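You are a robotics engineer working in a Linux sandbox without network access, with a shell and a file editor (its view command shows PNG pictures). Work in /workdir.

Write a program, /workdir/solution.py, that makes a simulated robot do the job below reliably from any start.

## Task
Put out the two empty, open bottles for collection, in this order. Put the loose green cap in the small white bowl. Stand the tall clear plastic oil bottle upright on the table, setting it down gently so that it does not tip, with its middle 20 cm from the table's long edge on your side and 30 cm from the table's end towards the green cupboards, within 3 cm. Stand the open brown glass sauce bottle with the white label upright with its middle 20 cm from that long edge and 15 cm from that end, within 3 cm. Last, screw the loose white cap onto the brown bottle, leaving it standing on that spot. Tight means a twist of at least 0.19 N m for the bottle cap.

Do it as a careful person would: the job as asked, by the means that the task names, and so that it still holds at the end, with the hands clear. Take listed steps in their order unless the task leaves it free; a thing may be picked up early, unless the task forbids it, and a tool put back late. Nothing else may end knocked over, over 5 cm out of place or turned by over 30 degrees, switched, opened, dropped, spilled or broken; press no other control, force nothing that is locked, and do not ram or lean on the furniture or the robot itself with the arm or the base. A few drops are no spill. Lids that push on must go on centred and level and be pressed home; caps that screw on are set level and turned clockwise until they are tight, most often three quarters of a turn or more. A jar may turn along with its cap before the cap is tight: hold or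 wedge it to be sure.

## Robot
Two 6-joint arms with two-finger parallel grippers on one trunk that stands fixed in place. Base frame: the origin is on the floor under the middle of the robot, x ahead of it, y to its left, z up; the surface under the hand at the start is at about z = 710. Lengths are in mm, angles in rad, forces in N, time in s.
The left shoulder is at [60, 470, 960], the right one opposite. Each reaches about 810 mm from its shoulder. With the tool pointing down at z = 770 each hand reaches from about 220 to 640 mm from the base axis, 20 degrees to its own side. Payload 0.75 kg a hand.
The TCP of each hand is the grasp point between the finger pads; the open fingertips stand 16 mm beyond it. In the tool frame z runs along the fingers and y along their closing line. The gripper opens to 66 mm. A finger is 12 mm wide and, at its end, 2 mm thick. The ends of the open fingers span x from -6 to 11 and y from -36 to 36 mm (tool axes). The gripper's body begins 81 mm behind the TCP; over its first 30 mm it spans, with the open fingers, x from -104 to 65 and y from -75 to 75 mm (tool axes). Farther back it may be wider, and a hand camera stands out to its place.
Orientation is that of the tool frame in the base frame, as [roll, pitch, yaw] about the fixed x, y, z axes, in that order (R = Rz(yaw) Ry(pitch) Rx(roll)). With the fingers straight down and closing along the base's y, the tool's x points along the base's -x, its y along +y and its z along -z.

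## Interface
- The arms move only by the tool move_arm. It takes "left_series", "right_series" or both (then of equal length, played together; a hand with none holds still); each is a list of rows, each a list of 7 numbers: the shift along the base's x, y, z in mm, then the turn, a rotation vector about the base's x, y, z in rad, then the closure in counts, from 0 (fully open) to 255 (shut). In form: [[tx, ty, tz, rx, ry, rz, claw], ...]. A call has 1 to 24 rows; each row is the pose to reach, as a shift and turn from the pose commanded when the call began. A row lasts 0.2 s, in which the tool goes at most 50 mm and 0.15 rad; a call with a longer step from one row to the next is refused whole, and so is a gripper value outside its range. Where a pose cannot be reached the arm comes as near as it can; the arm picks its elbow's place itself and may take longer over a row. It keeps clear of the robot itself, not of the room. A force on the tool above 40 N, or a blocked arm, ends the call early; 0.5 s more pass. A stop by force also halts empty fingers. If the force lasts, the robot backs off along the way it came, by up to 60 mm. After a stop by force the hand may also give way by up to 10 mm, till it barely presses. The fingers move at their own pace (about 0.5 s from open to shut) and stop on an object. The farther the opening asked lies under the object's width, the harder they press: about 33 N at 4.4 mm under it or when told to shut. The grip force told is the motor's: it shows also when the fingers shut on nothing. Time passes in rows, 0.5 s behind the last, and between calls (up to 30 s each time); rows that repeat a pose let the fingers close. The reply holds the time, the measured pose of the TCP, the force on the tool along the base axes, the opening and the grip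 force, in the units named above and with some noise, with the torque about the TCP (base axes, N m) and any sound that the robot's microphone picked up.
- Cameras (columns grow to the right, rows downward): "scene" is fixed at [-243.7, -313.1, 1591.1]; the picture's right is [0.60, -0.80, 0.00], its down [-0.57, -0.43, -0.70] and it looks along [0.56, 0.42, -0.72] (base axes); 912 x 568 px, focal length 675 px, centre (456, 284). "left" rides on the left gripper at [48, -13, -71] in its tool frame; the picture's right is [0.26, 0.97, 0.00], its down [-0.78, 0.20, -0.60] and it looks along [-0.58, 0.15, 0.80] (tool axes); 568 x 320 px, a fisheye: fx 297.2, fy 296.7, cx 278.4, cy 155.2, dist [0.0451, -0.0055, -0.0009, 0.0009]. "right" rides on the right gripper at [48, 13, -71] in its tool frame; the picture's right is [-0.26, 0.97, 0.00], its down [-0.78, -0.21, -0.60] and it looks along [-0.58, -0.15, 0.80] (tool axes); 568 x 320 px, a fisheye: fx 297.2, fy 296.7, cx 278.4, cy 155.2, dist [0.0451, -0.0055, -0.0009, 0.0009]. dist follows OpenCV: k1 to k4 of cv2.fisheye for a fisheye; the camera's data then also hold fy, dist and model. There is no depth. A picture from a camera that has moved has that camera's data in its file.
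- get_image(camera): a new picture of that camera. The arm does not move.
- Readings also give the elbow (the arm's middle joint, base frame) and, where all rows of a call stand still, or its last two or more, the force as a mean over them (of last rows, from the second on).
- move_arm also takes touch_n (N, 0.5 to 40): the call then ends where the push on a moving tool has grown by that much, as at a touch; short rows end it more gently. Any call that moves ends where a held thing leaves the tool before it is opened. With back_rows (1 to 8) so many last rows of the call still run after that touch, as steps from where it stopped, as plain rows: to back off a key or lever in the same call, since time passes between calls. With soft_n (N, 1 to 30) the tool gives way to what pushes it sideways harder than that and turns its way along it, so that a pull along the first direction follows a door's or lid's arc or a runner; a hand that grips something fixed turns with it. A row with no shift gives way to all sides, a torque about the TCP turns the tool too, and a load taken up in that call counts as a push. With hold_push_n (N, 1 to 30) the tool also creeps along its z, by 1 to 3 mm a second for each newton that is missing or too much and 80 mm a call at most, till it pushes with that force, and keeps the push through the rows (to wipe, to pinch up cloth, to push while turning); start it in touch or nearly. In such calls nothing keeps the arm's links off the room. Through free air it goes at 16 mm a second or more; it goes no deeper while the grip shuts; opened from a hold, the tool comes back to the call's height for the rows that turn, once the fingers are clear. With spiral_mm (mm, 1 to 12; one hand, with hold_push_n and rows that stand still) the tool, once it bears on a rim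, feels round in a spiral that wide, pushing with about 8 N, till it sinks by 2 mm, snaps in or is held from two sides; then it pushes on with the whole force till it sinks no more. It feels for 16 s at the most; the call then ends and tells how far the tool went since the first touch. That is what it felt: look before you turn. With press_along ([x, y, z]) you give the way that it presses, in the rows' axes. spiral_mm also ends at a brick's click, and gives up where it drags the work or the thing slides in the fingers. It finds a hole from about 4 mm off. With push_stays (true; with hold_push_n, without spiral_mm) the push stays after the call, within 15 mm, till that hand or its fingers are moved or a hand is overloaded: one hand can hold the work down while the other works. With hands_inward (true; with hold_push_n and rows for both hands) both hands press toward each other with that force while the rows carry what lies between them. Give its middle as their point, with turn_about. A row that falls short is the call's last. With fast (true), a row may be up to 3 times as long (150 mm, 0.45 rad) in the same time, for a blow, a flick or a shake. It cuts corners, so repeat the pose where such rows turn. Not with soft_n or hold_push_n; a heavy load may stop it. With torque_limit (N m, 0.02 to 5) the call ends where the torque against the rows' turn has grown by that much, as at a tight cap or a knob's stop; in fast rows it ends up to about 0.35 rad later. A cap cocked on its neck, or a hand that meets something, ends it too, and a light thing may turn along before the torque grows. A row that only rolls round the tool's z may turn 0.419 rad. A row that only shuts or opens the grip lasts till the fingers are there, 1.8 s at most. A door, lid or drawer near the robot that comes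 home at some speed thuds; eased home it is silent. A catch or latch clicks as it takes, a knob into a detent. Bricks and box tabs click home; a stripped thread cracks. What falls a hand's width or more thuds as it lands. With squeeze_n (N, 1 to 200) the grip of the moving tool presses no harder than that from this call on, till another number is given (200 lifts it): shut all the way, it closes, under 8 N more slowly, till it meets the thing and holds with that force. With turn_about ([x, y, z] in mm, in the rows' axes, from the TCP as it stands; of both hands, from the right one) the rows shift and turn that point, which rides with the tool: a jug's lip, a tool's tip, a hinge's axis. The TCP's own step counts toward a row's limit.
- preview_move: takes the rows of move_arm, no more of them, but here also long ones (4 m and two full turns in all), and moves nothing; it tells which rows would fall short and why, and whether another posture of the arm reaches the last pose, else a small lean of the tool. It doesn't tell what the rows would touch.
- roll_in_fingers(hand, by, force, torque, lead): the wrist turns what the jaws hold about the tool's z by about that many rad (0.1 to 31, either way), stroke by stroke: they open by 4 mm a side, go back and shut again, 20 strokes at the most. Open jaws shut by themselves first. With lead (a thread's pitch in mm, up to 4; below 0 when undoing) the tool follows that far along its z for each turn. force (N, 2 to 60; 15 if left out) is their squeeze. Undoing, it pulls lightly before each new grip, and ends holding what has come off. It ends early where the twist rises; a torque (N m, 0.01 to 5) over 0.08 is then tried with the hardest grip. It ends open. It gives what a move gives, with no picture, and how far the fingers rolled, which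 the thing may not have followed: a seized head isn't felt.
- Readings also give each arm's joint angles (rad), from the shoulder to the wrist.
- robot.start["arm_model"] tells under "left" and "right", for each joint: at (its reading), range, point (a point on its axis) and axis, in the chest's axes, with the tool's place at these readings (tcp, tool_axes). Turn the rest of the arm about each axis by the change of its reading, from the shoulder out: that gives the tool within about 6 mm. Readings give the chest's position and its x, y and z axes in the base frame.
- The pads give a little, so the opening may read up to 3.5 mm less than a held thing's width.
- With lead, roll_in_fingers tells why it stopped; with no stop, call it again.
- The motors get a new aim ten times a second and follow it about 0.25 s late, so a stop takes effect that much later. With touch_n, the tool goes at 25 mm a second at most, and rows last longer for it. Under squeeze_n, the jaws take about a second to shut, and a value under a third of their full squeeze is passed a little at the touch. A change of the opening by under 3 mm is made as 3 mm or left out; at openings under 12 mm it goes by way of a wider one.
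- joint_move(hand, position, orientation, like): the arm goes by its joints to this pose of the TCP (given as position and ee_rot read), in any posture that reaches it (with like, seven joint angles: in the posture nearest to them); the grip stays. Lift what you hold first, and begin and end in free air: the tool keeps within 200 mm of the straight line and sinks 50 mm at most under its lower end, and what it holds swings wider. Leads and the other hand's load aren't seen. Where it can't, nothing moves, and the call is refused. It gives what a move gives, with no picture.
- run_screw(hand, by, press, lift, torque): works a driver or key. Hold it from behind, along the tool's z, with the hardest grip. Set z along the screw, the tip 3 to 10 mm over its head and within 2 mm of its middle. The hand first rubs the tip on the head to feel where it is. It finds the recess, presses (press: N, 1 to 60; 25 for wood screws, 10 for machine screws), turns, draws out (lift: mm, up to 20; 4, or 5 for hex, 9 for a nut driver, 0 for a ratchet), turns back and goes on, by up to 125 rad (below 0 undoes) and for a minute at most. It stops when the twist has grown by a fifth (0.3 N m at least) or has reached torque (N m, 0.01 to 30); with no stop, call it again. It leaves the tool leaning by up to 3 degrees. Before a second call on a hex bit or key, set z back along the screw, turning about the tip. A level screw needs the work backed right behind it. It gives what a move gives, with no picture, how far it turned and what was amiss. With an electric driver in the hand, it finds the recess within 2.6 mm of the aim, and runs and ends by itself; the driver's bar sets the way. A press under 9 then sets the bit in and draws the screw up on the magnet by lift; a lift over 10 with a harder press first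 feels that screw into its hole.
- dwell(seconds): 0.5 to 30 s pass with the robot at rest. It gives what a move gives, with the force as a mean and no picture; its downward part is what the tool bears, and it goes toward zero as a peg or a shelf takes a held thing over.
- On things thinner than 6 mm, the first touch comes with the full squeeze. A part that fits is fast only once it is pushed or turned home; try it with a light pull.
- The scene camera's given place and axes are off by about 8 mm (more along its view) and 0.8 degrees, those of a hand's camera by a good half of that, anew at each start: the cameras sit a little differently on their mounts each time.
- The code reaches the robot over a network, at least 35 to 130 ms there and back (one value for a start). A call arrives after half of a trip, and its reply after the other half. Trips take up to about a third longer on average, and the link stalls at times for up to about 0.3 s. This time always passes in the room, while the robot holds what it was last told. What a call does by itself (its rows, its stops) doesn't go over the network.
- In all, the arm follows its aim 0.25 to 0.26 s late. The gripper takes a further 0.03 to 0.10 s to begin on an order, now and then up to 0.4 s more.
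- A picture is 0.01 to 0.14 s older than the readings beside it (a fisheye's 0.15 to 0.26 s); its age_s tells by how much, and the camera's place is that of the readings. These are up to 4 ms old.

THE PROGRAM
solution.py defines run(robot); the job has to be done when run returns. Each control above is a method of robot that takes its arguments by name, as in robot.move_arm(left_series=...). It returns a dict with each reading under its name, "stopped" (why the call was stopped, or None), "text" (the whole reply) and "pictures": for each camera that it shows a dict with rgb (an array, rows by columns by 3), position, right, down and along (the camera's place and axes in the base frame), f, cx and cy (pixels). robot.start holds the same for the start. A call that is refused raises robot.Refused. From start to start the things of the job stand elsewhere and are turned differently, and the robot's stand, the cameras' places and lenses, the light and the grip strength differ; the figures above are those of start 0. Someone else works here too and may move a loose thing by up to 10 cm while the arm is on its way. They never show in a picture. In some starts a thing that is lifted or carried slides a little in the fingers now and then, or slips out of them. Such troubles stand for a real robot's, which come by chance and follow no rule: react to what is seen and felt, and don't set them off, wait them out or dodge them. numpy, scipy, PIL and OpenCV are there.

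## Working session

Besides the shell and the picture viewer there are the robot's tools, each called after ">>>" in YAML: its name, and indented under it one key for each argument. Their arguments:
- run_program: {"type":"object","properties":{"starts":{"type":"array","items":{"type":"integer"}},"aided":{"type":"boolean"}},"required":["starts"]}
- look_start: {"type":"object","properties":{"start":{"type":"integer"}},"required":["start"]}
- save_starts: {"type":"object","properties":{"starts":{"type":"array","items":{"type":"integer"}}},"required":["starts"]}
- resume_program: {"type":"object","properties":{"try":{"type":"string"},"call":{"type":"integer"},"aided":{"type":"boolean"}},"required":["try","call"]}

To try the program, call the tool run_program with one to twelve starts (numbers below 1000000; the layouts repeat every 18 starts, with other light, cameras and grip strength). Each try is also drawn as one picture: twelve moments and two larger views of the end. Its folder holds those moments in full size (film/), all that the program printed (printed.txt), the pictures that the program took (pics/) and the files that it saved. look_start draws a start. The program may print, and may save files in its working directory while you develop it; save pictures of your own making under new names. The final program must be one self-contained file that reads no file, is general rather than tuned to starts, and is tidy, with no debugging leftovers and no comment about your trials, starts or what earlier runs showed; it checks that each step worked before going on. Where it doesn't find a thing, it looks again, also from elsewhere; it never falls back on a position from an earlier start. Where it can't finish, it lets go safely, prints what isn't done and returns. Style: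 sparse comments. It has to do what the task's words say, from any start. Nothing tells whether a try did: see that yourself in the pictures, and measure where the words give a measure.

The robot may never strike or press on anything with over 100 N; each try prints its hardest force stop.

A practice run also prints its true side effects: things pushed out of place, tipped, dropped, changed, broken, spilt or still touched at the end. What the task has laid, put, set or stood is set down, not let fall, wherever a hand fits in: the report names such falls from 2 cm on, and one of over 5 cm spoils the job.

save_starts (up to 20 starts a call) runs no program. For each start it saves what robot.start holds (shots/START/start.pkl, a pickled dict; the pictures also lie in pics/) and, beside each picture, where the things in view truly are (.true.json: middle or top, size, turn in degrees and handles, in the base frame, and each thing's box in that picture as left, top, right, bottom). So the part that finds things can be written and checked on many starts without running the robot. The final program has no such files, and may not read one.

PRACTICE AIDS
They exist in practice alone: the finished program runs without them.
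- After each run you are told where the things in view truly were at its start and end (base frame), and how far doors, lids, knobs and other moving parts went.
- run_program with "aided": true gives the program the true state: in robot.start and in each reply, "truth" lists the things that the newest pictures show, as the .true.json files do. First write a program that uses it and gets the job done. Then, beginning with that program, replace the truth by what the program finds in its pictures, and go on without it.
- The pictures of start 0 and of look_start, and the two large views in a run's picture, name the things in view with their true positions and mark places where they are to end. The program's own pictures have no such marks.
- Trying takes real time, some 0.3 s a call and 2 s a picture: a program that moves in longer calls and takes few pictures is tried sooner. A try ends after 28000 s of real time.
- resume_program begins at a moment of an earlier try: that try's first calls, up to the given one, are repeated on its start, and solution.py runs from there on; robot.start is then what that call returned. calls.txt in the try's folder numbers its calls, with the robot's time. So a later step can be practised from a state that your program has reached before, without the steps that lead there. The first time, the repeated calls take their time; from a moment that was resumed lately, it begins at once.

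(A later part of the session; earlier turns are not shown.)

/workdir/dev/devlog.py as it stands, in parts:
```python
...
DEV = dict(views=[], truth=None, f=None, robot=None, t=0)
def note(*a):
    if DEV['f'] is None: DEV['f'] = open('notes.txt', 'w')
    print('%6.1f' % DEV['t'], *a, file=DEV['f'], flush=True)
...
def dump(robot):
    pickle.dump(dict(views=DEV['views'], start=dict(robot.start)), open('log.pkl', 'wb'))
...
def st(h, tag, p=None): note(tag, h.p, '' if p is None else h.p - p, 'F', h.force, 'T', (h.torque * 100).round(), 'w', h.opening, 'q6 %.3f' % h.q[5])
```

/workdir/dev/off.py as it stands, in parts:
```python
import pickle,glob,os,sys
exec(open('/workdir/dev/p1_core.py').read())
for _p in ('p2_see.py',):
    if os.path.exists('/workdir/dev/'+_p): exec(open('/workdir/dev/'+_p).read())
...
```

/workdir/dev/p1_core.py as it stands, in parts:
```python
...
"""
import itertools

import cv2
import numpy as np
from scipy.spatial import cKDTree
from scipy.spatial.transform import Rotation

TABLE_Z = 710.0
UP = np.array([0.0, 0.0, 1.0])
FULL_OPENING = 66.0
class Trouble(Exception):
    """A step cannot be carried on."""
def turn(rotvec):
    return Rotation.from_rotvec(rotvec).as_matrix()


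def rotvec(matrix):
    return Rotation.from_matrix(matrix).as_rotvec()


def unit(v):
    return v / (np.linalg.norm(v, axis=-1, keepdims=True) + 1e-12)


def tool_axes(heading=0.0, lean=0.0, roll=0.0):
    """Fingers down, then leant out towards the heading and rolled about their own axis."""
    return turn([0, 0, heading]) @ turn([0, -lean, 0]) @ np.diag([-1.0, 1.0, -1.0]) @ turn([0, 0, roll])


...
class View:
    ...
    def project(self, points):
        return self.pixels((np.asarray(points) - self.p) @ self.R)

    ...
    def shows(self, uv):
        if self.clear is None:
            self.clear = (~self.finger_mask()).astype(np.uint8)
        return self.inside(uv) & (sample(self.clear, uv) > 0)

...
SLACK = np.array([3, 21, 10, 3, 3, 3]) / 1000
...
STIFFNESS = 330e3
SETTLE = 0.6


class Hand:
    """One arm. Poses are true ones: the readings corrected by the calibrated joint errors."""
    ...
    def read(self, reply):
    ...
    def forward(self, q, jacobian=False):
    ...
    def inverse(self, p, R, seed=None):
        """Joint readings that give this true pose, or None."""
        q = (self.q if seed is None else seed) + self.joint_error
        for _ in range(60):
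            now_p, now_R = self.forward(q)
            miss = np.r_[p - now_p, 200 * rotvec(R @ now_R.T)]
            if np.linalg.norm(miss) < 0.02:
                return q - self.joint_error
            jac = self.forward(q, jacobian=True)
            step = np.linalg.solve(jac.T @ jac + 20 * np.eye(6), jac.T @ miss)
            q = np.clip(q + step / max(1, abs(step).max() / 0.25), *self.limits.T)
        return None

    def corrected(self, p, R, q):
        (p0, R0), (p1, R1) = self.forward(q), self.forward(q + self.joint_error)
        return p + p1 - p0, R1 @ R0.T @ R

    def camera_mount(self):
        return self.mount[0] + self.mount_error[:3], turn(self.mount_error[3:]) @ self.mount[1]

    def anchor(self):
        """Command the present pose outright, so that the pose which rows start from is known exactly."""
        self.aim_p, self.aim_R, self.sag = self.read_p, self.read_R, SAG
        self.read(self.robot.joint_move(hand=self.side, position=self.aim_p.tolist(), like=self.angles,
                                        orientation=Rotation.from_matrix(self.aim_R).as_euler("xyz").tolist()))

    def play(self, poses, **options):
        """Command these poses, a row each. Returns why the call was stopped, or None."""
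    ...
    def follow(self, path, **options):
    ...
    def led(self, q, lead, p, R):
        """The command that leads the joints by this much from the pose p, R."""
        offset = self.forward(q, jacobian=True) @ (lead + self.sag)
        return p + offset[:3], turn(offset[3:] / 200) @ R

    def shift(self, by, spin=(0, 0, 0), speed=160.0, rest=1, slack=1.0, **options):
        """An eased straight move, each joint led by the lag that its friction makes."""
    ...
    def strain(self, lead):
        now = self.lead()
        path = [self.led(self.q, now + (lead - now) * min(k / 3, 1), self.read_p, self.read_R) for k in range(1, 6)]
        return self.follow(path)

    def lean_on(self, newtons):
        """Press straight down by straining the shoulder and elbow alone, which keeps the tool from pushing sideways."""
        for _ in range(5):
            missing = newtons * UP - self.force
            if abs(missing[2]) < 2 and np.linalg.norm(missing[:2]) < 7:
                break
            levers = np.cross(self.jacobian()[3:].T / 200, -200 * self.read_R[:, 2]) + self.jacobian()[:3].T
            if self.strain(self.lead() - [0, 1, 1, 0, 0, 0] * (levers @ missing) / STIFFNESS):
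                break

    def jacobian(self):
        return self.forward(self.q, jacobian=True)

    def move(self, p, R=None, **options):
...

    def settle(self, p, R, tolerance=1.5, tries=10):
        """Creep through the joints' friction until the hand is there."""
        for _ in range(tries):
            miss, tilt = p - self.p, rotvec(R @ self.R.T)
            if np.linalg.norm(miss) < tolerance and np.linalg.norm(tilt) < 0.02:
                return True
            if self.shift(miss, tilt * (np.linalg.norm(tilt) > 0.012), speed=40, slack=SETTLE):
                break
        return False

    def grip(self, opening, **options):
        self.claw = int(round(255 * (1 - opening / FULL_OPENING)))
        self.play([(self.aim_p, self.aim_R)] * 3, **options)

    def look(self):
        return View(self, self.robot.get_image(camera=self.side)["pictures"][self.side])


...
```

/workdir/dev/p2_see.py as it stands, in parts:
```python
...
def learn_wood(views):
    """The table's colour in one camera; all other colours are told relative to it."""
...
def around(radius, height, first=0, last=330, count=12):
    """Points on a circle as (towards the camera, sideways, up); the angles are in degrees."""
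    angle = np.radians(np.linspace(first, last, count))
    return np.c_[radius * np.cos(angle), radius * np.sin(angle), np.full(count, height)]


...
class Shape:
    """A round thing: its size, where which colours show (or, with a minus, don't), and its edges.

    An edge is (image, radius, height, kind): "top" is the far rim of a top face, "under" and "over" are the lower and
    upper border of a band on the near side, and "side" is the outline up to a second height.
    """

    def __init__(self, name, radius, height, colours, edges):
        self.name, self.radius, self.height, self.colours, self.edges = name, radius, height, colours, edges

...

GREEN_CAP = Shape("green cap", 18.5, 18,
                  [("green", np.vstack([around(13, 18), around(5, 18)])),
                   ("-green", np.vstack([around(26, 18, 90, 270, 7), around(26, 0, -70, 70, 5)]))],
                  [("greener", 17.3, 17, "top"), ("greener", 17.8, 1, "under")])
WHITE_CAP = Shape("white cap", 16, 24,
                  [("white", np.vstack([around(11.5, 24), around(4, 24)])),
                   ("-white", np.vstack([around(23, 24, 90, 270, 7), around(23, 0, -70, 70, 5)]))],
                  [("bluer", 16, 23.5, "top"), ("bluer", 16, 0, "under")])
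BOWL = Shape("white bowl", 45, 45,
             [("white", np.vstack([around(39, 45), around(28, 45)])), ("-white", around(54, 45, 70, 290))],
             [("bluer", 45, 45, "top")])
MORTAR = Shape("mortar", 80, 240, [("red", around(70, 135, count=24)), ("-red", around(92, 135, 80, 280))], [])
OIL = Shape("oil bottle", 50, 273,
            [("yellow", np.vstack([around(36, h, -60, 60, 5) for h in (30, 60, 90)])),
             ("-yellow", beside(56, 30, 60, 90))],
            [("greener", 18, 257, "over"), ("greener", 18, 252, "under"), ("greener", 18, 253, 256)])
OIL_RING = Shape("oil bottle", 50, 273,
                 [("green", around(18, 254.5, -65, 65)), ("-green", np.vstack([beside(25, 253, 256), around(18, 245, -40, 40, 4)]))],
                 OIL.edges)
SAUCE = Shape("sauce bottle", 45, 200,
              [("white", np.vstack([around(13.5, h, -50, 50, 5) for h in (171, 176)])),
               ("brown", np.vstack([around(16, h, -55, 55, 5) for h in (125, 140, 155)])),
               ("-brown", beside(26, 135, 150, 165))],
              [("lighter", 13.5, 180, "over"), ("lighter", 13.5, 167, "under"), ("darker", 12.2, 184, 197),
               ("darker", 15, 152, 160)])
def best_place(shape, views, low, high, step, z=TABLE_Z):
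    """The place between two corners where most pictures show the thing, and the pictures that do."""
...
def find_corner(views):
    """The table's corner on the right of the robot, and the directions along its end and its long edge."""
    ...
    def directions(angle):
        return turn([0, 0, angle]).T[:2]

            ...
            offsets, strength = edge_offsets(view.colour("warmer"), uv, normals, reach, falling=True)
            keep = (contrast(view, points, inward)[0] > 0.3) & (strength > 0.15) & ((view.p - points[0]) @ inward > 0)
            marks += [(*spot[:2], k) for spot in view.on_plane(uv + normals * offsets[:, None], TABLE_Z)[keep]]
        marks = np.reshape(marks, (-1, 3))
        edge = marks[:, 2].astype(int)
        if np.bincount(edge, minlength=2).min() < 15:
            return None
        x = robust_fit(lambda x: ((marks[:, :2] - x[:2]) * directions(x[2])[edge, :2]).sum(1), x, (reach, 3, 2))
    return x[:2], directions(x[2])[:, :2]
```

View /tmp/a.png

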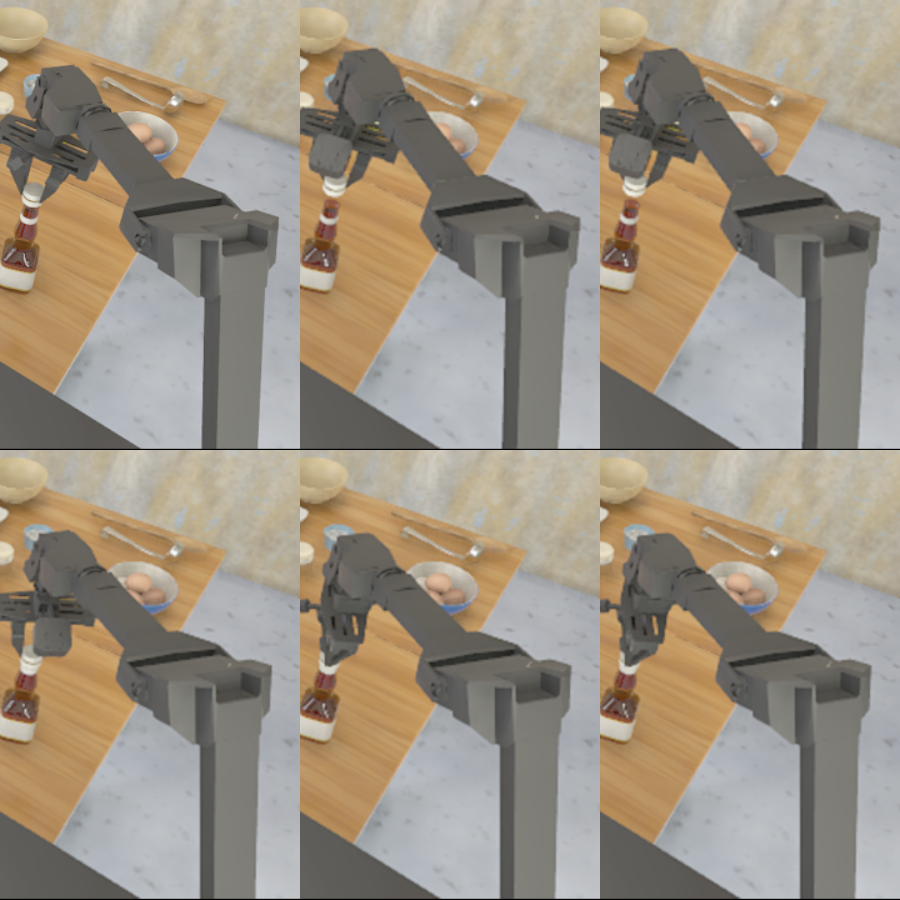

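```bash
cd /workdir/dev; python - <<'E'
import re
s=open('p1_core.py').read()
s=s.replace('''import itertools

import cv2''','''import itertools
from collections import namedtuple

import cv2''').replace('from scipy.spatial import cKDTree\n','')
s=s.replace('''            q = np.clip(q + step / max(1, abs(step).max() / 0.25), *self.limits.T)
        return None
''','''            q = np.clip(q + step / max(1, abs(step).max() / 0.25), *self.limits.T)
        return q - self.joint_error if np.linalg.norm(miss) < 2 else None

    def posture(self, p, R):
        """Joint readings for this pose with the wrist not flipped, or None."""
        span = p - WRIST * R[:, 2] - self.shoulder
        azimuth = -self.outward * np.arctan2(span[1], span[0])
        for roll in (0, -2, 2):
            q = self.inverse(p, R, np.array([azimuth, 0.3, 1.2, 0, 1.2, roll]))
            if q is not None and abs(q[3]) < 1.9 and np.all(abs(q - self.limits.T) > 0.05):
                return q
        return None
''')
s=s.replace('''    def settle(self, p, R,''','''    def swing(self, p, R):
        """Go to a pose by the joints, never lower than at the two ends."""
        q = self.posture(p, R)
        if q is None:
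            raise Trouble(f"the {self.side} hand cannot reach {np.round(p)}")
        t = np.linspace(0, 1, int(abs(q - self.q).max() / 0.075) + 3)[1:]
        drift, path = self.read_p - self.forward(self.q)[0], []
        lowest = min(self.read_p[2], self.forward(q)[0][2] + drift[2])
        for share in t * t * (3 - 2 * t):
            joints = self.q + share * (q - self.q)
            p, R = self.forward(joints)
            p = np.maximum(p + drift, [-np.inf, -np.inf, lowest])
            path.append(self.led(joints, np.clip(share * (q - self.q), -SLACK, SLACK), p, R))
        return self.follow(path + path[-1:] * 2)

    def settle(self, p, R,''')
s=s.replace("SETTLE = 0.6\n","WRIST = 200.0\n").replace("slack=SETTLE","slack=0.6")
s=s.replace("-200 * self.read_R[:, 2]","-WRIST * self.read_R[:, 2]")
open('p1_core.py','w').write(s)

s=open('p2_see.py').read()
s=s.replace('''    """A round thing: its size, where''','''    """A round thing: its bulk as (radius, top) steps, where''')
s=s.replace('''    def __init__(self, name, radius, height, colours, edges):
        self.name, self.radius, self.height, self.colours, self.edges = name, radius, height, colours, edges''','''    def __init__(self, name, bulk, colours, edges):
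        self.name, self.bulk, self.colours, self.edges = name, np.array(bulk, float), colours, edges''')
s=s.replace('"green cap", 18.5, 18,','"green cap", [(18.5, 18)],').replace('"white cap", 16, 24,','"white cap", [(16, 24)],')
s=s.replace('"white bowl", 45, 45,','"white bowl", [(45, 45)],').replace('"mortar", 80, 240, [','"mortar", [(85, 140), (65, 240)],\n               [')
s=s.replace('"oil bottle", 50, 273,','"oil bottle", [(50, 205), (35, 235), (19, 273)],',1).replace('"oil bottle", 50, 273,','OIL.name, OIL.bulk,')
s=s.replace('"sauce bottle", 45, 200,','"sauce bottle", [(42, 100), (19, 155), (16, 205)],')
s=s.replace('''    return x[:2], directions(x[2])[:, :2]
''','''    return x[:2] - 2.0, directions(x[2])[:, :2]
''')
open('p2_see.py','w').write(s)
E
cat > p3_job.py <<'E'


# ---------------------------------------------------------------- room to move

SAFE_Z = 1055.0
REACH = 585.0
PLATE_X, PLATE_Z = 176.0, 830.0

# The hand as balls (x, y, z, radius) in the tool's axes; a finger's y counts from its pad.
FINGER_BALLS = np.array([[3, 2, 9, 6], [4, 6, -6, 10], [4, 12, -25, 15], [4, 19, -50, 22], [4, 20, -75, 24]], float)
BODY_BALLS = np.array([[0, -50, -105, 28], [0, -20, -105, 28], [0, 20, -105, 28], [0, 50, -105, 28], [46, 0, -80, 24],
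                       [-45, 0, -115, 30], [-80, 0, -108, 28], [0, 0, -150, 42], [0, 0, -200, 46]], float)


def overhead(hand, p, R):
    """The place high above, drawn in towards the shoulder as far as the reach demands."""
    top = np.r_[p[:2], max(p[2], SAFE_Z)]
    span = top - WRIST * R[:, 2] - hand.shoulder
    excess = np.linalg.norm(span[:2]) - np.sqrt((REACH - 10) ** 2 - span[2] ** 2)
    return top - max(excess, 0) * np.r_[unit(span[:2]), 0]


def gap_between(bodies, obstacles):
    """The least gap between (x, y, bottom, radius) and (x, y, top, radius) cylinders."""
    apart = np.linalg.norm(bodies[:, None, :2] - obstacles[:, :2], axis=-1) - bodies[:, None, 3] - obstacles[:, 3]
    return np.maximum(apart, bodies[:, None, 2] - obstacles[:, 2]).min(initial=500)


def crowding(gap):
    return np.inf if gap < 2 else (max(35 - gap, 0) / 10) ** 2


def awkwardness(hand, p, R, opening, obstacles):
    """How badly a pose suits the arm: close to something, at the end of its reach, or with a straight wrist."""
    wrist = p - WRIST * R[:, 2]
    span = wrist - hand.shoulder
    reach = np.linalg.norm(span)
    if not 220 < reach < REACH + 10:
        return np.inf
    elbow = hand.shoulder + span / 2 + unit(UP - span * span[2] / reach ** 2) * np.sqrt(305 ** 2 - reach ** 2 / 4)
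    fingers = FINGER_BALLS + [0, opening / 2, 0, 0]
    balls = np.vstack([fingers, fingers * [1, -1, 1, 1], BODY_BALLS])
    balls[:, :3] = p + balls[:, :3] @ R.T
    balls = np.vstack([balls, np.c_[np.linspace(wrist, elbow, 7)[1:], np.full(6, 48)]])
    balls[:, 2] -= balls[:, 3]
    plate = np.maximum(balls[:, 0] - balls[:, 3] - PLATE_X, balls[:, 2] - PLATE_Z).min()
    bend = np.arccos(np.clip(unit(wrist - elbow) @ R[:, 2], -1, 1))
    return (crowding(min(gap_between(balls, obstacles), plate)) + (max(reach - REACH + 20, 0) / 15) ** 2
            + 12 * max(0.35 - bend, 0))


class Hold(namedtuple("Hold", "looks height point width opening leans slant gaps lift")):
    """How a thing is taken: the height on its axis that comes to a point of the tool, and the way in."""

    def tcp(self, foot, R):
        return foot + self.height * UP - R @ self.point

    def way_out(self, R):
        slant = min(self.slant, np.pi / 2 - np.arcsin(R[2, 0] * -1))
        return R @ [np.sin(slant), 0, -np.cos(slant)]


SIDE_LEANS = (0.6, 0.75, 0.45, 0.9, 1.05, 1.2, 1.35)
HOLDS = {
    GREEN_CAP: Hold(GREEN_CAP, 12, (3, 0, 9), 36, 62, (0, -0.25, 0.25, -0.45, 0.45), 0.3, (130, 50, 0), 57),
    WHITE_CAP: Hold(WHITE_CAP, 15, (0.5, 0, 9), 31, 58, (0, -0.25, 0.25, -0.45, 0.45), 0.3, (130, 50, 0), 20),
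    OIL: Hold(OIL_RING, 262, (3, 0, 1), 30, 66, SIDE_LEANS, 0.75, (150, 95, 50, 20, 0), 20),
    SAUCE: Hold(SAUCE, 175, (3, 0, 0), 25, 66, SIDE_LEANS, 0.75, (150, 95, 50, 20, 0), 20),
}


# ---------------------------------------------------------------- the job

THINGS = (GREEN_CAP, BOWL, OIL, SAUCE, WHITE_CAP)
SPOTS = {OIL: (200, 300), SAUCE: (200, 150)}
BOWL_FLOOR, CAP_SEAT, BOTTLE_MOUTH = 7.0, 184.0, 200.0
TIGHT = 0.22

# Places of the hand (x, y, heading, lean, roll) from which its camera overlooks the table.
OUTLOOKS = {
    "left": [(300, 80, -0.2, 0, 0), (330, 130, 0, -0.45, 0), (420, 200, 0, -0.35, -0.6), (380, 330, 0, -0.35, 0),
             (330, 270, -0.5, 0, 0), (350, 160, -0.3, 0.5, 0), (330, 40, -0.2, 0.55, 0), (300, 200, 0, -0.2, 1.2),
             (260, 340, 0, -0.25, 0)],
    "right": [(300, -80, 0.2, 0, 0), (330, -110, 0, -0.45, 0), (410, -180, 0, -0.33, -0.6), (370, -230, 0, -0.4, 0),
              (330, -270, 0.4, 0.1, 0), (320, -280, 0.2, 0.45, 0), (350, -140, 0.2, 0.5, 0), (300, -200, 0, -0.2, -1.2),
              (280, -130, -0.3, 0.1, 0)],
}


def on_table(place, height=0.0):
    return np.r_[place[:2], TABLE_Z + height]


def apart(a, b):
    return np.linalg.norm(a[:2] - b[:2])


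class Job:
    def __init__(self, robot):
        self.robot = robot
        self.hands = [Hand(robot, "left"), Hand(robot, "right")]
        self.feet, self.spots = {}, {}
        self.overview, self.corner = [], None
        self.active = self.held = self.held_foot = self.exit = None

    # ---- getting about

    def obstacles(self, *but):
        return np.reshape([(*foot[:2], TABLE_Z + top, radius) for shape, foot in self.feet.items() if shape not in but
                           for radius, top in shape.bulk], (-1, 4))

    @staticmethod
    def unhindered(stopped):
        if stopped:
            raise Trouble(f"a move was stopped: {stopped}")

    def rise(self, hand):
        if self.exit is not None:
            hand.move(hand.p + self.exit, speed=80)
            self.exit = None
        if hand.p[2] < SAFE_Z - 25:
            self.unhindered(hand.move(overhead(hand, hand.p, hand.R)))

    def park(self, hand):
        self.rise(hand)
        self.unhindered(hand.swing(np.array([260, hand.outward * 400, 1080]), tool_axes()))

    def travel(self, hand, p, R):
        """Go there over the top of everything, with the other hand out of the way."""
        if self.active not in (None, hand):
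            self.park(self.active)
        self.active = hand
        self.rise(hand)
        above = overhead(hand, p, R) if p[2] < SAFE_Z - 25 else p
        self.unhindered(hand.swing(above, R))
        if above is not p:
            self.unhindered(hand.move(p, R))

    # ---- knowing where things are

    def outlook(self, hand, x, y, heading, lean, roll):
        self.travel(hand, np.array([x, y, SAFE_Z - 10]), tool_axes(heading, lean, roll))
        return hand.look()

    def survey(self, offset=0):
        return [self.outlook(hand, x - offset, y + offset * hand.outward, *rest)
                for hand in self.hands for x, y, *rest in OUTLOOKS[hand.side]]

    def get_bearings(self):
        """Calibrate the arms, and find the table's corner and everything on the table."""
        for hand in self.hands:
            hand.anchor()
        self.active = self.hands[1]
        views = []
        for offset in (0, 25, 50):
            views += self.survey(offset)
            misfit = calibrate(self.hands, views)
            for hand in self.hands:
                hand.read(self.robot.dwell(seconds=0.5))
                learn_wood([view for view in views if view.hand is hand])
            for view in views:
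                view.maps = view.clear = None
            self.corner = find_corner(views)
            if misfit < 1.2 and self.corner and not self.find_all(views):
                self.overview = list(zip(views, OUTLOOKS["left"] + OUTLOOKS["right"]))
                self.spots = {shape: self.corner[0] + spot @ self.corner[1] for shape, spot in SPOTS.items()}
                return
        raise Trouble("the table's corner and the things on it were not all found")

    def find_all(self, views):
        """Search the whole table. Returns the things that were not found."""
        missing = []
        for shape in THINGS + (MORTAR,):
            place, votes, seen = best_place(shape, views, self.corner[0], self.corner[0] + [560, 800], 6)
            if shape is MORTAR:
                if votes > 0.7:
                    self.feet[shape] = on_table(place)
            elif not self.accept(shape, place, votes, seen):
                missing.append(shape)
        return missing

    def accept(self, shape, place, votes, seen):
        if votes < 0.5 or not seen:
            return False
        foot, _, agree = fit_edges(shape, seen, on_table(place))
        if agree > 0.35:
            self.feet[shape] = on_table(foot)
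        return agree > 0.35

    def look_around(self, *wanted):
        """Look afresh at the places of these things from the outlooks that show them best, then from all."""
        hand, chosen = self.active, {}
        for shape in wanted:
            ring = np.vstack([around(radius, height) for radius in (20, 90) for height in (0, shape.bulk[-1, 1])])
            shown = [view.shows(view.project(self.feet[shape] + ring)).mean() + 0.1 * (view.hand is hand)
                     for view, _ in self.overview]
            chosen.update({k: self.overview[k] for k in np.argsort(shown)[-3:]})
        views = [self.outlook(view.hand, *pose)
                 for _, (view, pose) in sorted(chosen.items(), key=lambda item: (item[1][0].hand is not hand, item[0]))]
        found = [shape for shape in THINGS if self.accept(
            shape, *best_place(shape, views, self.feet[shape][:2] - 132, self.feet[shape][:2] + 132, 6))]
        if not set(wanted) <= set(found):
            for shape in set(self.find_all(self.survey())) & set(wanted):
                raise Trouble(f"the {shape.name} was not found")

    def spot(self, shape, view, foot, within=24):
        """The foot of a thing that a close picture shows near its expected place, or None."""
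        trials = [(*best_place(shape, [view], foot[:2] - within, foot[:2] + within, 3, z), z)
                  for z in foot[2] + np.array([0, -3, 3, -6, 6])]
        place, votes, seen, z = max(trials, key=lambda trial: trial[1] - 0.01 * abs(trial[3] - foot[2]))
        if not seen:
            return None
        found, _, agree = fit_edges(shape, seen, np.r_[place, z])
        return found if agree > 0.4 else None

    # ---- choosing how to hold things

    def stance(self, hand, shape, foot, lean, depth, *but):
        """The cost and the tool's axes of the best way to hold a thing there, and to come and go from that depth."""
        hold, obstacles = HOLDS[shape], self.obstacles(shape, *but)
        azimuth = np.arctan2(*(foot - hand.shoulder)[1::-1])
        options = []
        for offset in np.arange(-2.6, 2.7, 0.2) if hold.height < 50 else np.arange(-0.8, 0.9, 0.2):
            R = tool_axes(azimuth + offset, lean)
            way = hold.tcp(foot, R) + np.linspace(0, depth, 5)[:, None] * hold.way_out(R)
            way = np.vstack([way, np.linspace(way[-1], overhead(hand, way[-1], R), 6)[1:]])
            options.append((max(awkwardness(hand, p, R, hold.opening, obstacles) for p in way) + abs(offset), R, way))
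        for cost, R, way in sorted(options, key=lambda option: option[0])[:6]:
            if cost < np.inf and all(hand.posture(p, R) is not None for p in way[[0, 4, -1]]):
                return cost, R
        return np.inf, None

    def plan(self, shape, goal, *but):
        """The hand, and the tool's axes for taking the thing and for putting it at the goal."""
        hold, plans = HOLDS[shape], []
        for hand, (rank, lean) in itertools.product(self.hands, enumerate(hold.leans)):
            cost, take = self.stance(hand, shape, self.feet[shape], lean, hold.gaps[0])
            if cost < np.inf:
                more, put = self.stance(hand, shape, goal, lean, hold.gaps[1], *but)
                plans.append((cost + more + 0.4 * rank + 0.3 * (hand is not self.active), hand, take, put))
        cost, *plan = min(plans, key=lambda plan: plan[0], default=[np.inf])
        if cost == np.inf:
            raise Trouble(f"there is no room to take the {shape.name} and put it down")
        return plan

    def route(self, hand, shape, goal, put, lift, *but):
        """Feet and tool axes along the lowest clear way to the goal."""
        start, obstacles, routes = hand.p + hand.R @ self.held_foot, self.obstacles(shape, *but), []
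        spin, aside = rotvec(put @ hand.R.T), np.cross(UP, unit(goal - start))
        for extra, detour in itertools.product((0, 40, 100, 200), (0, -35, 35, -70, 70, -110, 110, -160, 160)):
            t = np.linspace(0, 1, 2 * int((apart(goal, start) + abs(detour)) / 65 + np.linalg.norm(spin) / 1.5) + 3)
            feet = [on_table(start + (goal - start) * k + aside * detour * np.sin(np.pi * k), lift + extra) for k in t]
            poses = [(foot, turn(spin * k) @ hand.R) for foot, k in zip(feet, t)]
            load = np.c_[feet, np.full(len(t), shape.bulk[0, 0])]
            cost = max(awkwardness(hand, foot - R @ self.held_foot, R, hand.opening, obstacles) for foot, R in poses)
            cost += crowding(gap_between(load[1:-1], obstacles) + 5) + extra / 15 + abs(detour) / 60
            cost += 10 * np.any((load[1:, :2] - self.corner[0]) @ self.corner[1].T < 45)
            routes.append((cost, poses[::2]))
        cost, poses = min(routes, key=lambda route: route[0])
        if cost == np.inf:
            raise Trouble(f"there is no clear way for the {shape.name}")
        return poses

    # ---- handling things

    def take(self, hand, shape, R):
        """Close in on a thing, looking again at every stage, and grip it."""
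        hold, foot = HOLDS[shape], self.feet[shape]
        out = hold.way_out(R)
        self.travel(hand, hold.tcp(foot, R) + hold.gaps[0] * out, R)
        hand.grip(hold.opening)
        for gap in hold.gaps[1:] + (0, 0, 0):
            seen = self.spot(hold.looks, hand.look(), foot)
            if seen is None:
                raise Trouble(f"the {shape.name} is no longer where it was")
            foot = np.r_[seen[:2], np.clip(seen[2], TABLE_Z - 5, TABLE_Z + 5)]
            self.feet[shape] = on_table(foot)
            miss = R.T @ (hold.tcp(foot, R) - hand.p)
            if np.all(abs(miss) < [1.2 if shape is WHITE_CAP else 2.5, 2, 2.5]):
                break
            self.exit = (hold.gaps[1] - gap) * out
            if gap or np.linalg.norm(miss) > 8:
                self.unhindered(hand.move(hold.tcp(foot, R) + gap * out, R, speed=100 if gap else 60))
            if not gap:
                hand.settle(hold.tcp(foot, R), R, 1.2)
        self.held, self.held_foot = shape, hand.R.T @ (foot - hand.p)
        hand.grip(0)
        if abs(hand.opening - hold.width) > 6:
            raise Trouble(f"the fingers did not close on the {shape.name}")
        self.check_hold(hand)

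    def check_hold(self, hand, stopped=None):
        """Feel and see that the thing is still in the fingers, and note how it sits there. Returns the picture."""
        shape, hold = self.held, HOLDS[self.held]
        self.feet[shape] = on_table(hand.p + hand.R @ self.held_foot)
        if hand.opening < hold.width - 8:
            self.held = None
            raise Trouble(f"the {shape.name} slipped out of the fingers")
        self.unhindered(stopped)
        view = hand.look()
        foot, _, agree = fit_edges(hold.looks, [view], hand.p + hand.R @ self.held_foot, (6, 6, 6))
        if agree > 0.4:
            self.held_foot = hand.R.T @ (foot - hand.p)
        return view

    def carry(self, hand, poses):
        for foot, R in poses:
            view = self.check_hold(hand, hand.move(foot - R @ self.held_foot, R, speed=90))
        return view

    def lower(self, hand, foot):
        """Step straight down to where the held thing's foot should come to rest, and on until it does rest."""
        R = hand.R
        target = foot - R @ self.held_foot
        if hand.p[2] - target[2] > 14:
            self.unhindered(hand.move(target + 9 * UP, R, speed=50))
        slow = 0
        while slow < 3 and hand.p[2] > target[2] - 14:
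            z = hand.p[2]
            if hand.shift(np.r_[0.7 * (target - hand.p)[:2], -2.5], rest=0, slack=0.7):
                break
            slow = slow + 1 if z - hand.p[2] < 0.7 else 0
        return hand.p[2] - target[2]

    def release(self, hand, opening=FULL_OPENING):
        """Let go without pressing, and draw back the way the fingers came."""
        hold = HOLDS[self.held]
        self.feet[self.held] = on_table(hand.p + hand.R @ self.held_foot)
        hand.strain(np.zeros(6))
        hand.grip(hold.width + 8)
        if opening > hold.width + 8:
            hand.grip(opening)
        self.held = self.exit = None
        hand.move(hand.p + hold.gaps[1] * hold.way_out(hand.R), speed=70)

    def recover(self):
        """Set down whatever is held, and get clear."""
        hand = self.active
        if self.held:
            self.lower(hand, on_table(hand.p + hand.R @ self.held_foot))
            self.release(hand)
        elif hand:
            hand.grip(FULL_OPENING)
        if hand:
            self.rise(hand)

    # ---- the steps

    def cap_into_bowl(self):
        hand, take, put = self.plan(GREEN_CAP, on_table(self.feet[BOWL], BOWL_FLOOR), BOWL)
        self.take(hand, GREEN_CAP, take)
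        poses = self.route(hand, GREEN_CAP, self.feet[BOWL], put, HOLDS[GREEN_CAP].lift, BOWL)
        view = self.carry(hand, poses)
        for _ in range(3):
            bowl = self.spot(BOWL, view, self.feet[BOWL])
            if bowl is None:
                raise Trouble("the white bowl is no longer where it was")
            self.feet[BOWL] = on_table(bowl)
            if apart(bowl, self.feet[GREEN_CAP]) < 3:
                break
            view = self.carry(hand, [(on_table(bowl, HOLDS[GREEN_CAP].lift), put)])
        self.lower(hand, on_table(self.feet[BOWL], BOWL_FLOOR))
        self.release(hand, 0)
        self.check_hold_free(hand)

    def check_hold_free(self, hand):
        hand.move(hand.p + 70 * HOLDS[GREEN_CAP].way_out(hand.R))
        view = hand.look()
        cap = self.spot(GREEN_CAP, view, on_table(self.feet[GREEN_CAP], BOWL_FLOOR))
        bowl = self.spot(BOWL, view, self.feet[BOWL])
        if cap is None or bowl is None or apart(cap, bowl) > 25:
            raise Trouble("the green cap is not seen in the bowl")

    def stand(self, shape):
        hold, goal = HOLDS[shape], on_table(self.spots[shape])
        hand, take, put = self.plan(shape, goal)
        self.take(hand, shape, take)
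        self.carry(hand, self.route(hand, shape, goal, put, hold.lift))
        self.lower(hand, goal)
        self.release(hand)
        foot = self.spot(hold.looks, hand.look(), self.feet[shape])
        if foot is None or apart(foot, goal) > 15:
            raise Trouble(f"the {shape.name} is not seen standing on its spot")
        self.feet[shape] = on_table(foot)

    def screw_on(self):
        hand = min(self.hands, key=lambda hand: apart(hand.shoulder, self.feet[SAUCE]))
        cost, take = self.stance(hand, WHITE_CAP, self.feet[WHITE_CAP], 0, HOLDS[WHITE_CAP].gaps[0])
        if cost == np.inf:
            raise Trouble("there is no room to take the white cap")
        self.take(hand, WHITE_CAP, take)
        self.carry(hand, [(on_table(self.feet[WHITE_CAP], height), take) for height in (20, BOTTLE_MOUTH + 35)])
        self.carry(hand, [(on_table(self.feet[SAUCE], BOTTLE_MOUTH + 35), take)])
        hand.anchor()
        clockwise = np.sign(hand.jacobian()[3:, 5] @ hand.R[:, 2])
        back = -2.75 - clockwise * hand.q[5]
        R, p = take @ turn([0, 0, back]), hand.p
        view = self.check_hold(hand, hand.shift(np.zeros(3), back * hand.read_R[:, 2]))
        for height in (35, 18, 8):
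            hand.settle(on_table(self.feet[SAUCE], BOTTLE_MOUTH + height) - R @ self.held_foot, R, 1.5)
            view = self.check_hold(hand)
            bottle, _, agree = fit_edges(SAUCE, [view], self.feet[SAUCE], (10, 10, 2))
            if agree > 0.3:
                self.feet[SAUCE] = on_table(bottle)
        if self.lower(hand, on_table(self.feet[SAUCE], BOTTLE_MOUTH - 5)) > -4:
            raise Trouble("the white cap did not slip over the bottle's mouth")
        self.lower(hand, on_table(self.feet[SAUCE], CAP_SEAT))
        start = hand.q[5]
        hand.lean_on(18)
        for _ in range(3):
            stopped = self.twist(hand, 0.2, 6)
        hand.lean_on(31)
        stopped = self.twist(hand, 0.1, 19)
        hand.lean_on(31)
        stopped = self.twist(hand, 0.1, 6)
        self.release(hand, 58)
        hand.look()

    @staticmethod
    def twist(hand, step, rows):
        return hand.play([(hand.aim_p, hand.aim_R @ turn([0, 0, step * k])) for k in range(1, rows + 1)], torque_limit=TIGHT)

    def attempt(self, step, *things):
        for tries_left in range(4, -1, -1):
            try:
                self.look_around(*things)
                return step()
            except (Trouble, self.robot.Refused) as trouble:
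                print(f"Trouble: {trouble}")
                self.recover()
                if not tries_left:
                    raise


def run(robot):
    job = Job(robot)
    steps = [("put the green cap in the bowl", job.cap_into_bowl, GREEN_CAP, BOWL),
             ("stand the oil bottle on its spot", lambda: job.stand(OIL), OIL),
             ("stand the sauce bottle on its spot", lambda: job.stand(SAUCE), SAUCE),
             ("screw the white cap on", job.screw_on, WHITE_CAP, SAUCE)]
    try:
        job.get_bearings()
        while steps:
            job.attempt(*steps[0][1:])
            steps.pop(0)
        job.park(job.active)
    except (Trouble, robot.Refused) as trouble:
        print(f"Stopped because {trouble}. Not done: " + "; ".join(step[0] for step in steps))
E
cat > devjob.py <<'E'
NAMES = {'green cap': ('lid', 9), 'white bowl': ('small bowl', 22), 'oil bottle': ('sunflower oil bottle', 136), 'sauce bottle': ('fish sauce bottle', 100), 'white cap': ('bottle cap', 12), 'mortar': ('wooden mortar', 84)}
def tfoot(shape):
    n, h = NAMES[shape.name]; t = (DEV['truth'] or {}).get(n)
    if t is None: return np.full(3, np.nan)
    return np.array(t['centre']) - [0, 0, h]
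def tinfo(shape):
    t = (DEV['truth'] or {}).get(NAMES[shape.name][0])
    return '' if t is None else 'true %s yaw %.0f tilt %.0f' % (np.array(t['centre']), t['yaw'], t['tilt'])
def wrap(cls, name, after):
    f = getattr(cls, name)
    def g(self, *a, **k):
        try: r = f(self, *a, **k)
        except Exception as e:
            if not getattr(e, 'noted', 0): e.noted = 1; note('EXC', name, repr(e), 'call', self.robot._n)
            raise
        after(self, r, *a, **k); return r
    setattr(cls, name, g)
def _feet(s): return ' | '.join('%s %s e%s' % (k.name[:7], v[:2].round(), (v - tfoot(k))[:2].round()) for k, v in s.feet.items())
wrap(Job, 'get_bearings', lambda s, r: note('BEARINGS', s.corner[0], 'yaw %.2f' % np.degrees(s.corner[1][0, 1]), _feet(s)))
wrap(Job, 'look_around', lambda s, r, *w: note('AROUND', [x.name for x in w], 'call', s.robot._n, _feet(s)))
wrap(Job, 'spot', lambda s, r, shape, view, foot, *a, **k: note('  spot v%d' % (len(DEV['views']) - 1), shape.name, r, 'err', None if r is None else r - tfoot(shape), 'fit', DEV.get('agree'), tinfo(shape)))
wrap(Job, 'plan', lambda s, r, shape, goal, *b: note('PLAN', shape.name, r[0].side, 'lean %.2f' % -np.arcsin(r[1][2, 0]), 'headings %.2f %.2f' % tuple(np.arctan2(-R[0, 1], R[1, 1]) for R in r[1:])))
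wrap(Job, 'route', lambda s, r, *a: note('ROUTE', [tuple(int(x) for x in f) for f, _ in r]))
wrap(Job, 'check_hold', lambda s, r, h, *a: note('  hold v%d' % (len(DEV['views']) - 1), s.held.name, 'pt', s.held_foot + HOLDS[s.held].height * h.R[2], 'w', h.opening, 'foot', h.p + h.R @ s.held_foot, 'err', h.p + h.R @ s.held_foot - tfoot(s.held), 'fit', DEV.get('agree'), tinfo(s.held)))
wrap(Job, 'take', lambda s, r, h, shape, R: note('TOOK', shape.name, 'call', s.robot._n))
wrap(Job, 'lower', lambda s, r, h, foot: note('LOWERED %.1f' % r, h.p, 'F', h.force, 'call', s.robot._n))
wrap(Job, 'release', lambda s, r, h, *a: note('RELEASED', 'call', s.robot._n))
wrap(Job, 'recover', lambda s, r: note('RECOVERED', 'call', s.robot._n))
wrap(Hand, 'lean_on', lambda s, r, n: st(s, '  lean %d' % n))
_twist = Job.twist
def _dev_twist(hand, *a, **k):
    r = _twist(hand, *a, **k); st(hand, '  twist')
    if hand.robot.start.get('truth'): hand.look(); note('     ', tinfo(WHITE_CAP), tinfo(SAUCE))
    return r
Job.twist = staticmethod(_dev_twist)
_fit = fit_edges
def fit_edges(*a, **k):
    r = _fit(*a, **k); DEV['agree'] = round(float(r[2]), 2); return r
_calibrate = calibrate
def calibrate(hands, views):
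    r = _calibrate(hands, views); note('misfit %.2f' % r); return r
_run = run
def run(robot):
    try: _run(robot)
    finally: note('END call', robot._n, 'cpu %.0f' % time.process_time()); dump(robot)
E
cat > /workdir/dev/mk.sh <<'E'
#!/bin/sh
cd /workdir/dev; cat p1_core.py p2_see.py p3_job.py devlog.py devjob.py "$@" > ../solution.py; python -c "import ast;ast.parse(open('/workdir/solution.py').read())"
E
chmod +x mk.sh; ./mk.sh
sed -i "s/for _p in ('p2_see.py',):/for _p in ('p2_see.py','p3_job.py'):/" off.py
cat > c7.py <<'E'
from off import *
import time
for s in sys.argv[1:]:
    H,V,T=load(f'018_start{s}')
    for v in V:
        for n,t in v.truth.items(): T[n]=np.array(t.get('centre',t.get('top')))
    for h in H.values(): learn_wood([v for v in V if v.hand is h])
    j=Job(H['left'].robot); j.hands=list(H.values()); j.active=j.hands[1]
    j.corner=find_corner(V); t0=time.process_time(); print(s,'missing',j.find_all(V),{k.name:v[:2].round() for k,v in j.feet.items()},'%.1f'%(time.process_time()-t0))
    j.spots={shape: j.corner[0] + spot @ j.corner[1] for shape, spot in SPOTS.items()}
    for sh,goal,but in ((GREEN_CAP,on_table(j.feet[BOWL],7),(BOWL,)),(OIL,on_table(j.spots[OIL]),()),(SAUCE,on_table(j.spots[SAUCE]),())):
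        t0=time.process_time(); h,a,b=j.plan(sh,goal,*but); j.active=h
        h.p,h.R=HOLDS[sh].tcp(j.feet[sh],a),a; j.held_foot=a.T@(j.feet[sh]-h.p); h.opening=30
        r=j.route(h,sh,goal,b,HOLDS[sh].lift,*but)
        print('  ',sh.name,h.side,'lean %.2f'%-np.arcsin(a[2,0]),'headings %.2f %.2f'%tuple(np.arctan2(-R[0,1],R[1,1]) for R in (a,b)),[tuple(int(x) for x in f) for f,_ in r],'%.1f'%(time.process_time()-t0))
        j.feet[sh]=on_table(goal)
    c,R=j.stance(H['right'],WHITE_CAP,j.feet[WHITE_CAP],0,130); print('   white',c,np.arctan2(-R[0,1],R[1,1]))
E
python c7.py 19 20 22 24 26
```

```text
19 missing [] {'green cap': array([239., 116.]), 'white bowl': array([277., 195.]), 'oil bottle': array([491.,  33.]), 'sauce bottle': array([ 534., -188.]), 'white cap': array([ 338., -195.]), 'mortar': array([522., 294.])} 7.3
   green cap left lean -0.25 headings 0.90 -0.90 [(239, 116, 767), (270, 125, 767), (289, 140, 767), (289, 164, 767), (276, 194, 767)] 0.6
   oil bottle left lean 0.60 headings -0.79 -0.89 [(491, 33, 730), (446, 39, 730), (401, 45, 730)] 0.5
   sauce bottle right lean 0.60 headings 0.54 1.02 [(533, -187, 730), (489, -159, 730), (444, -132, 730), (399, -104, 730)] 0.6
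   white 7.563481485825111 1.779702391281405
20 missing [] {'green cap': array([331., 170.]), 'white bowl': array([423., 242.]), 'oil bottle': array([581.,  88.]), 'sauce bottle': array([490., -50.]), 'white cap': array([ 341., -141.]), 'mortar': array([602., 346.])} 6.6
   green cap left lean -0.00 headings 0.16 -0.56 [(331, 169, 767), (361, 193, 767), (392, 218, 767), (423, 242, 767)] 0.5
   oil bottle left lean 0.60 headings -0.63 -0.83 [(580, 88, 730), (521, 91, 730), (461, 95, 730), (401, 98, 730)] 0.5
   sauce bottle right lean 0.60 headings 0.77 0.89 [(489, -49, 730), (445, -50, 730), (400, -51, 730)] 0.6
   white 9.81321773292708 1.8641924774889163
22 missing [] {'green cap': array([350.,  22.]), 'white bowl': array([340., 181.]), 'oil bottle': array([601., -58.]), 'sauce bottle': array([ 596., -234.]), 'white cap': array([ 440., -289.]), 'mortar': array([623., 205.])} 6.6
   green cap left lean -0.00 headings -1.00 -0.80 [(349, 22, 767), (346, 75, 767), (343, 128, 767), (339, 181, 767)] 0.7
   oil bottle right lean 0.75 headings 0.65 0.77 [(600, -57, 730), (549, -52, 730), (498, -46, 730)] 0.5
   sauce bottle right lean 0.60 headings 0.41 0.76 [(595, -233, 730), (547, -215, 730), (498, -196, 730)] 0.4
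   white 8.155040240190232 1.8449913406834069
24 missing [] {'green cap': array([242., 114.]), 'white bowl': array([338., 168.]), 'oil bottle': array([492.,  33.]), 'sauce bottle': array([ 578., -211.]), 'white cap': array([ 336., -197.]), 'mortar': array([519., 293.])} 6.7
   green cap left lean -0.25 headings 0.50 -1.23 [(242, 114, 767), (274, 132, 767), (306, 149, 767), (337, 167, 767)] 0.5
   oil bottle left lean 0.60 headings -0.79 -0.90 [(492, 32, 730), (445, 38, 730), (399, 43, 730)] 0.6
   sauce bottle right lean 0.60 headings 0.46 1.02 [(578, -211, 730), (532, -184, 730), (487, -158, 730), (442, -132, 730), (397, -106, 730)] 0.5
   white 7.668496260335491 1.7813816447845878
26 missing [] {'green cap': array([335., 165.]), 'white bowl': array([391., 390.]), 'oil bottle': array([584.,  80.]), 'sauce bottle': array([491., -85.]), 'white cap': array([ 340., -146.]), 'mortar': array([618., 339.])} 6.6
   green cap left lean -0.00 headings -0.84 -0.24 [(335, 165, 767), (349, 221, 767), (363, 277, 767), (377, 333, 767), (390, 389, 767)] 0.5
   oil bottle left lean 0.60 headings -0.64 -0.83 [(584, 80, 730), (524, 85, 730), (464, 90, 730), (404, 94, 730)] 0.5
   sauce bottle right lean 0.60 headings 0.73 0.88 [(490, -84, 730), (445, -69, 730), (401, -55, 730)] 0.6
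   white 8.750833575133768 1.8585128910014435
```

>>> run_program:
  starts: [0,1,2,3]
  aided: true

```text
start 0: the program ran to its end; ended at 414 s after 277 calls; force stops 1, the hardest at 40 N; side effects: sauce/cap is still touched; picture: runs/019_start0/film.png
truly, at the start (base frame, mm): lid middle [330.0, 120.0, 719.0], turned -90.0 degrees; small bowl middle [426.0, 255.0, 732.0], turned -165.0 degrees; sunflower oil bottle middle [580.0, 40.0, 846.0], turned -90.0 degrees; arm mounting strip top [340.0, 400.0, 710.0], turned -90.0 degrees; fish sauce bottle middle [599.0, -207.0, 810.0], turned 111.0 degrees; bottle cap middle [340.0, -190.0, 722.0], turned -90.0 degrees; wooden mortar middle [610.0, 300.0, 794.0], turned 150.0 degrees; wooden pestle middle [630.0, 329.0, 850.0], turned -69.0 degrees
truly, at the end (base frame, mm): lid middle [429.0, 254.0, 726.0], turned -65.0 degrees; small bowl middle [426.0, 255.0, 732.0], turned -165.0 degrees; sunflower oil bottle middle [400.0, 51.0, 846.0], turned -99.0 degrees; arm mounting strip top [340.0, 400.0, 710.0], turned -90.0 degrees; fish sauce bottle middle [400.0, -96.0, 810.0], turned 145.0 degrees; bottle cap middle [408.0, -92.0, 915.0], turned 109.0 degrees; wooden pestle middle [630.0, 329.0, 850.0], turned -69.0 degrees
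truly, parts that move: dial turns from 0 (shut) to 355 (open) degrees: 0 at the start, 0 to 0 on the way, 0 at the end; gas knob turns from 0 (shut) to 100 (open) degrees: 0 at the start, 0 to 0 on the way, 0 at the end; kitchen scale tare button slides from 0 (shut) to 2 (open) mm: -0 at the start, -0 to -0 on the way, -0 at the end
Trouble: the white cap did not slip over the bottle's mouth
Stopped because a move was stopped: stopped in row 12 (right hand): the force on the tool passed its limit at 40 N (the readings are from after the stop); the commanded pose is now the measured one. Not done: screw the white cap on

start 1: the program ran to its end; ended at 355 s after 231 calls; force stops 1, the hardest at 40 N; side effects: sauce is still touched; picture: runs/019_start1/film.png
truly, at the start (base frame, mm): lid middle [238.0, 120.0, 719.0], turned -90.0 degrees; small bowl middle [274.0, 199.0, 732.0], turned -94.0 degrees; sunflower oil bottle middle [488.0, 40.0, 846.0], turned -90.0 degrees; arm mounting strip top [340.0, 400.0, 710.0], turned -90.0 degrees; fish sauce bottle middle [534.0, -181.0, 810.0], turned -104.0 degrees; wooden pestle middle [538.0, 329.0, 851.0], turned -69.0 degrees; wooden mortar middle [518.0, 300.0, 794.0], turned 150.0 degrees; bottle cap middle [340.0, -190.0, 722.0], turned -90.0 degrees; chopping board middle [518.0, 320.0, 729.0], turned -90.0 degrees; non-slip mat middle [515.0, 308.0, 712.0], turned -90.0 degrees
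truly, at the end (base frame, mm): lid middle [273.0, 199.0, 726.0], turned 168.0 degrees; small bowl middle [274.0, 199.0, 732.0], turned -91.0 degrees; sunflower oil bottle middle [398.0, 54.0, 846.0], turned -95.0 degrees; arm mounting strip top [340.0, 400.0, 710.0], turned -90.0 degrees; fish sauce bottle middle [401.0, -98.0, 810.0], turned -74.0 degrees; bottle cap middle [400.0, -98.0, 906.0], turned 105.0 degrees; wooden pestle middle [538.0, 329.0, 851.0], turned -69.0 degrees; wooden mortar middle [518.0, 300.0, 794.0], turned 150.0 degrees; dial middle [708.0, 170.0, 758.0], turned to 0.0 degrees (shut 0.0, open 355.0); kitchen timer middle [708.0, 170.0, 727.0], turned -90.0 degrees; lime middle [800.0, 20.0, 733.0], turned -70.0 degrees; egg middle [822.0, -139.0, 751.0], turned -107.0 degrees; non-slip mat middle [515.0, 308.0, 712.0], turned -90.0 degrees; chopping board middle [518.0, 320.0, 729.0], turned -90.0 degrees
truly, parts that move: dial turns from 0 (shut) to 355 (open) degrees: 0 at the start, 0 to 0 on the way, 0 at the end; kitchen scale tare button slides from 0 (shut) to 2 (open) mm: -0 at the start, -0 to -0 on the way, -0 at the end
Trouble: the white cap did not slip over the bottle's mouth
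Stopped because a move was stopped: stopped in row 16 (right hand): the force on the tool passed its limit at 40 N (the readings are from after the stop); the commanded pose is now the measured one. Not done: screw the white cap on

start 2: the program ran to its end; ended at 416 s after 259 calls; force stops 1, the hardest at 43 N; side effects: sauce is still touched; sauce/cap is still touched; picture: runs/019_start2/film.png
truly, at the start (base frame, mm): lid middle [330.0, 170.0, 719.0], turned -90.0 degrees; small bowl middle [422.0, 242.0, 732.0], turned 161.0 degrees; sunflower oil bottle middle [580.0, 90.0, 846.0], turned -90.0 degrees; arm mounting strip top [340.0, 450.0, 710.0], turned -90.0 degrees; fish sauce bottle middle [488.0, -48.0, 810.0], turned 79.0 degrees; bottle cap middle [340.0, -140.0, 722.0], turned -90.0 degrees; wooden pestle middle [630.0, 379.0, 850.0], turned -69.0 degrees
truly, at the end (base frame, mm): lid middle [429.0, 241.0, 726.0], turned -132.0 degrees; small bowl middle [426.0, 242.0, 732.0], turned 159.0 degrees; sunflower oil bottle middle [402.0, 102.0, 846.0], turned -101.0 degrees; arm mounting strip top [340.0, 450.0, 710.0], turned -90.0 degrees; fish sauce bottle middle [389.0, -56.0, 812.0], turned 85.0 degrees; bottle cap middle [423.0, -34.0, 849.0], turned 114.0 degrees; lime middle [800.0, 70.0, 733.0], turned -70.0 degrees; egg middle [822.0, -89.0, 751.0], turned -107.0 degrees; wooden pestle middle [630.0, 379.0, 850.0], turned -69.0 degrees; wooden mortar middle [610.0, 350.0, 794.0], turned 150.0 degrees
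truly, parts that move: dial turns from 0 (shut) to 355 (open) degrees: 0 at the start, 0 to 0 on the way, 0 at the end; kitchen scale tare button slides from 0 (shut) to 2 (open) mm: -0 at the start, -0 to -0 on the way, -0 at the end
Trouble: the white cap did not slip over the bottle's mouth
Stopped because a move was stopped: stopped in row 20 (right hand): the force on the tool passed its limit at 43 N (the readings are from after the stop); the commanded pose is now the measured one. Not done: screw the white cap on

start 3: the program ran to its end; ended at 484 s after 324 calls; force stops 0; side effects: none; picture: runs/019_start3/film.png
truly, at the start (base frame, mm): lid middle [289.0, 70.0, 719.0], turned -90.0 degrees; small bowl middle [383.0, 264.0, 732.0], turned 115.0 degrees; sunflower oil bottle middle [539.0, -10.0, 846.0], turned -90.0 degrees; arm mounting strip top [390.0, 350.0, 710.0], turned -90.0 degrees; fish sauce bottle middle [522.0, -196.0, 810.0], turned -95.0 degrees; bottle cap middle [390.0, -240.0, 722.0], turned -90.0 degrees; wooden pestle middle [589.0, 279.0, 851.0], turned -69.0 degrees; wooden mortar middle [569.0, 250.0, 794.0], turned 150.0 degrees; chopping board middle [569.0, 270.0, 729.0], turned -90.0 degrees; non-slip mat middle [566.0, 258.0, 712.0], turned -90.0 degrees
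truly, at the end (base frame, mm): lid middle [388.0, 262.0, 726.0], turned -84.0 degrees; small bowl middle [386.0, 264.0, 732.0], turned 117.0 degrees; sunflower oil bottle middle [449.0, 1.0, 846.0], turned -83.0 degrees; arm mounting strip top [390.0, 350.0, 710.0], turned -90.0 degrees; fish sauce bottle middle [449.0, -155.0, 810.0], turned -82.0 degrees; bottle cap middle [449.0, -155.0, 903.0], turned 90.0 degrees; wooden pestle middle [589.0, 279.0, 851.0], turned -69.0 degrees
truly, parts that move: gas knob turns from 0 (shut) to 100 (open) degrees: 0 at the start, 0 to 0 on the way, 0 at the end; dial turns from 0 (shut) to 355 (open) degrees: 0 at the start, 0 to 0 on the way, 0 at the end; kitchen scale tare button slides from 0 (shut) to 2 (open) mm: -0 at the start, -0 to -0 on the way, -0 at the end; cartridge cover turns from 0 (shut) to 100 (open) degrees: -0 at the start, -0 to -0 on the way, -0 at the end
```

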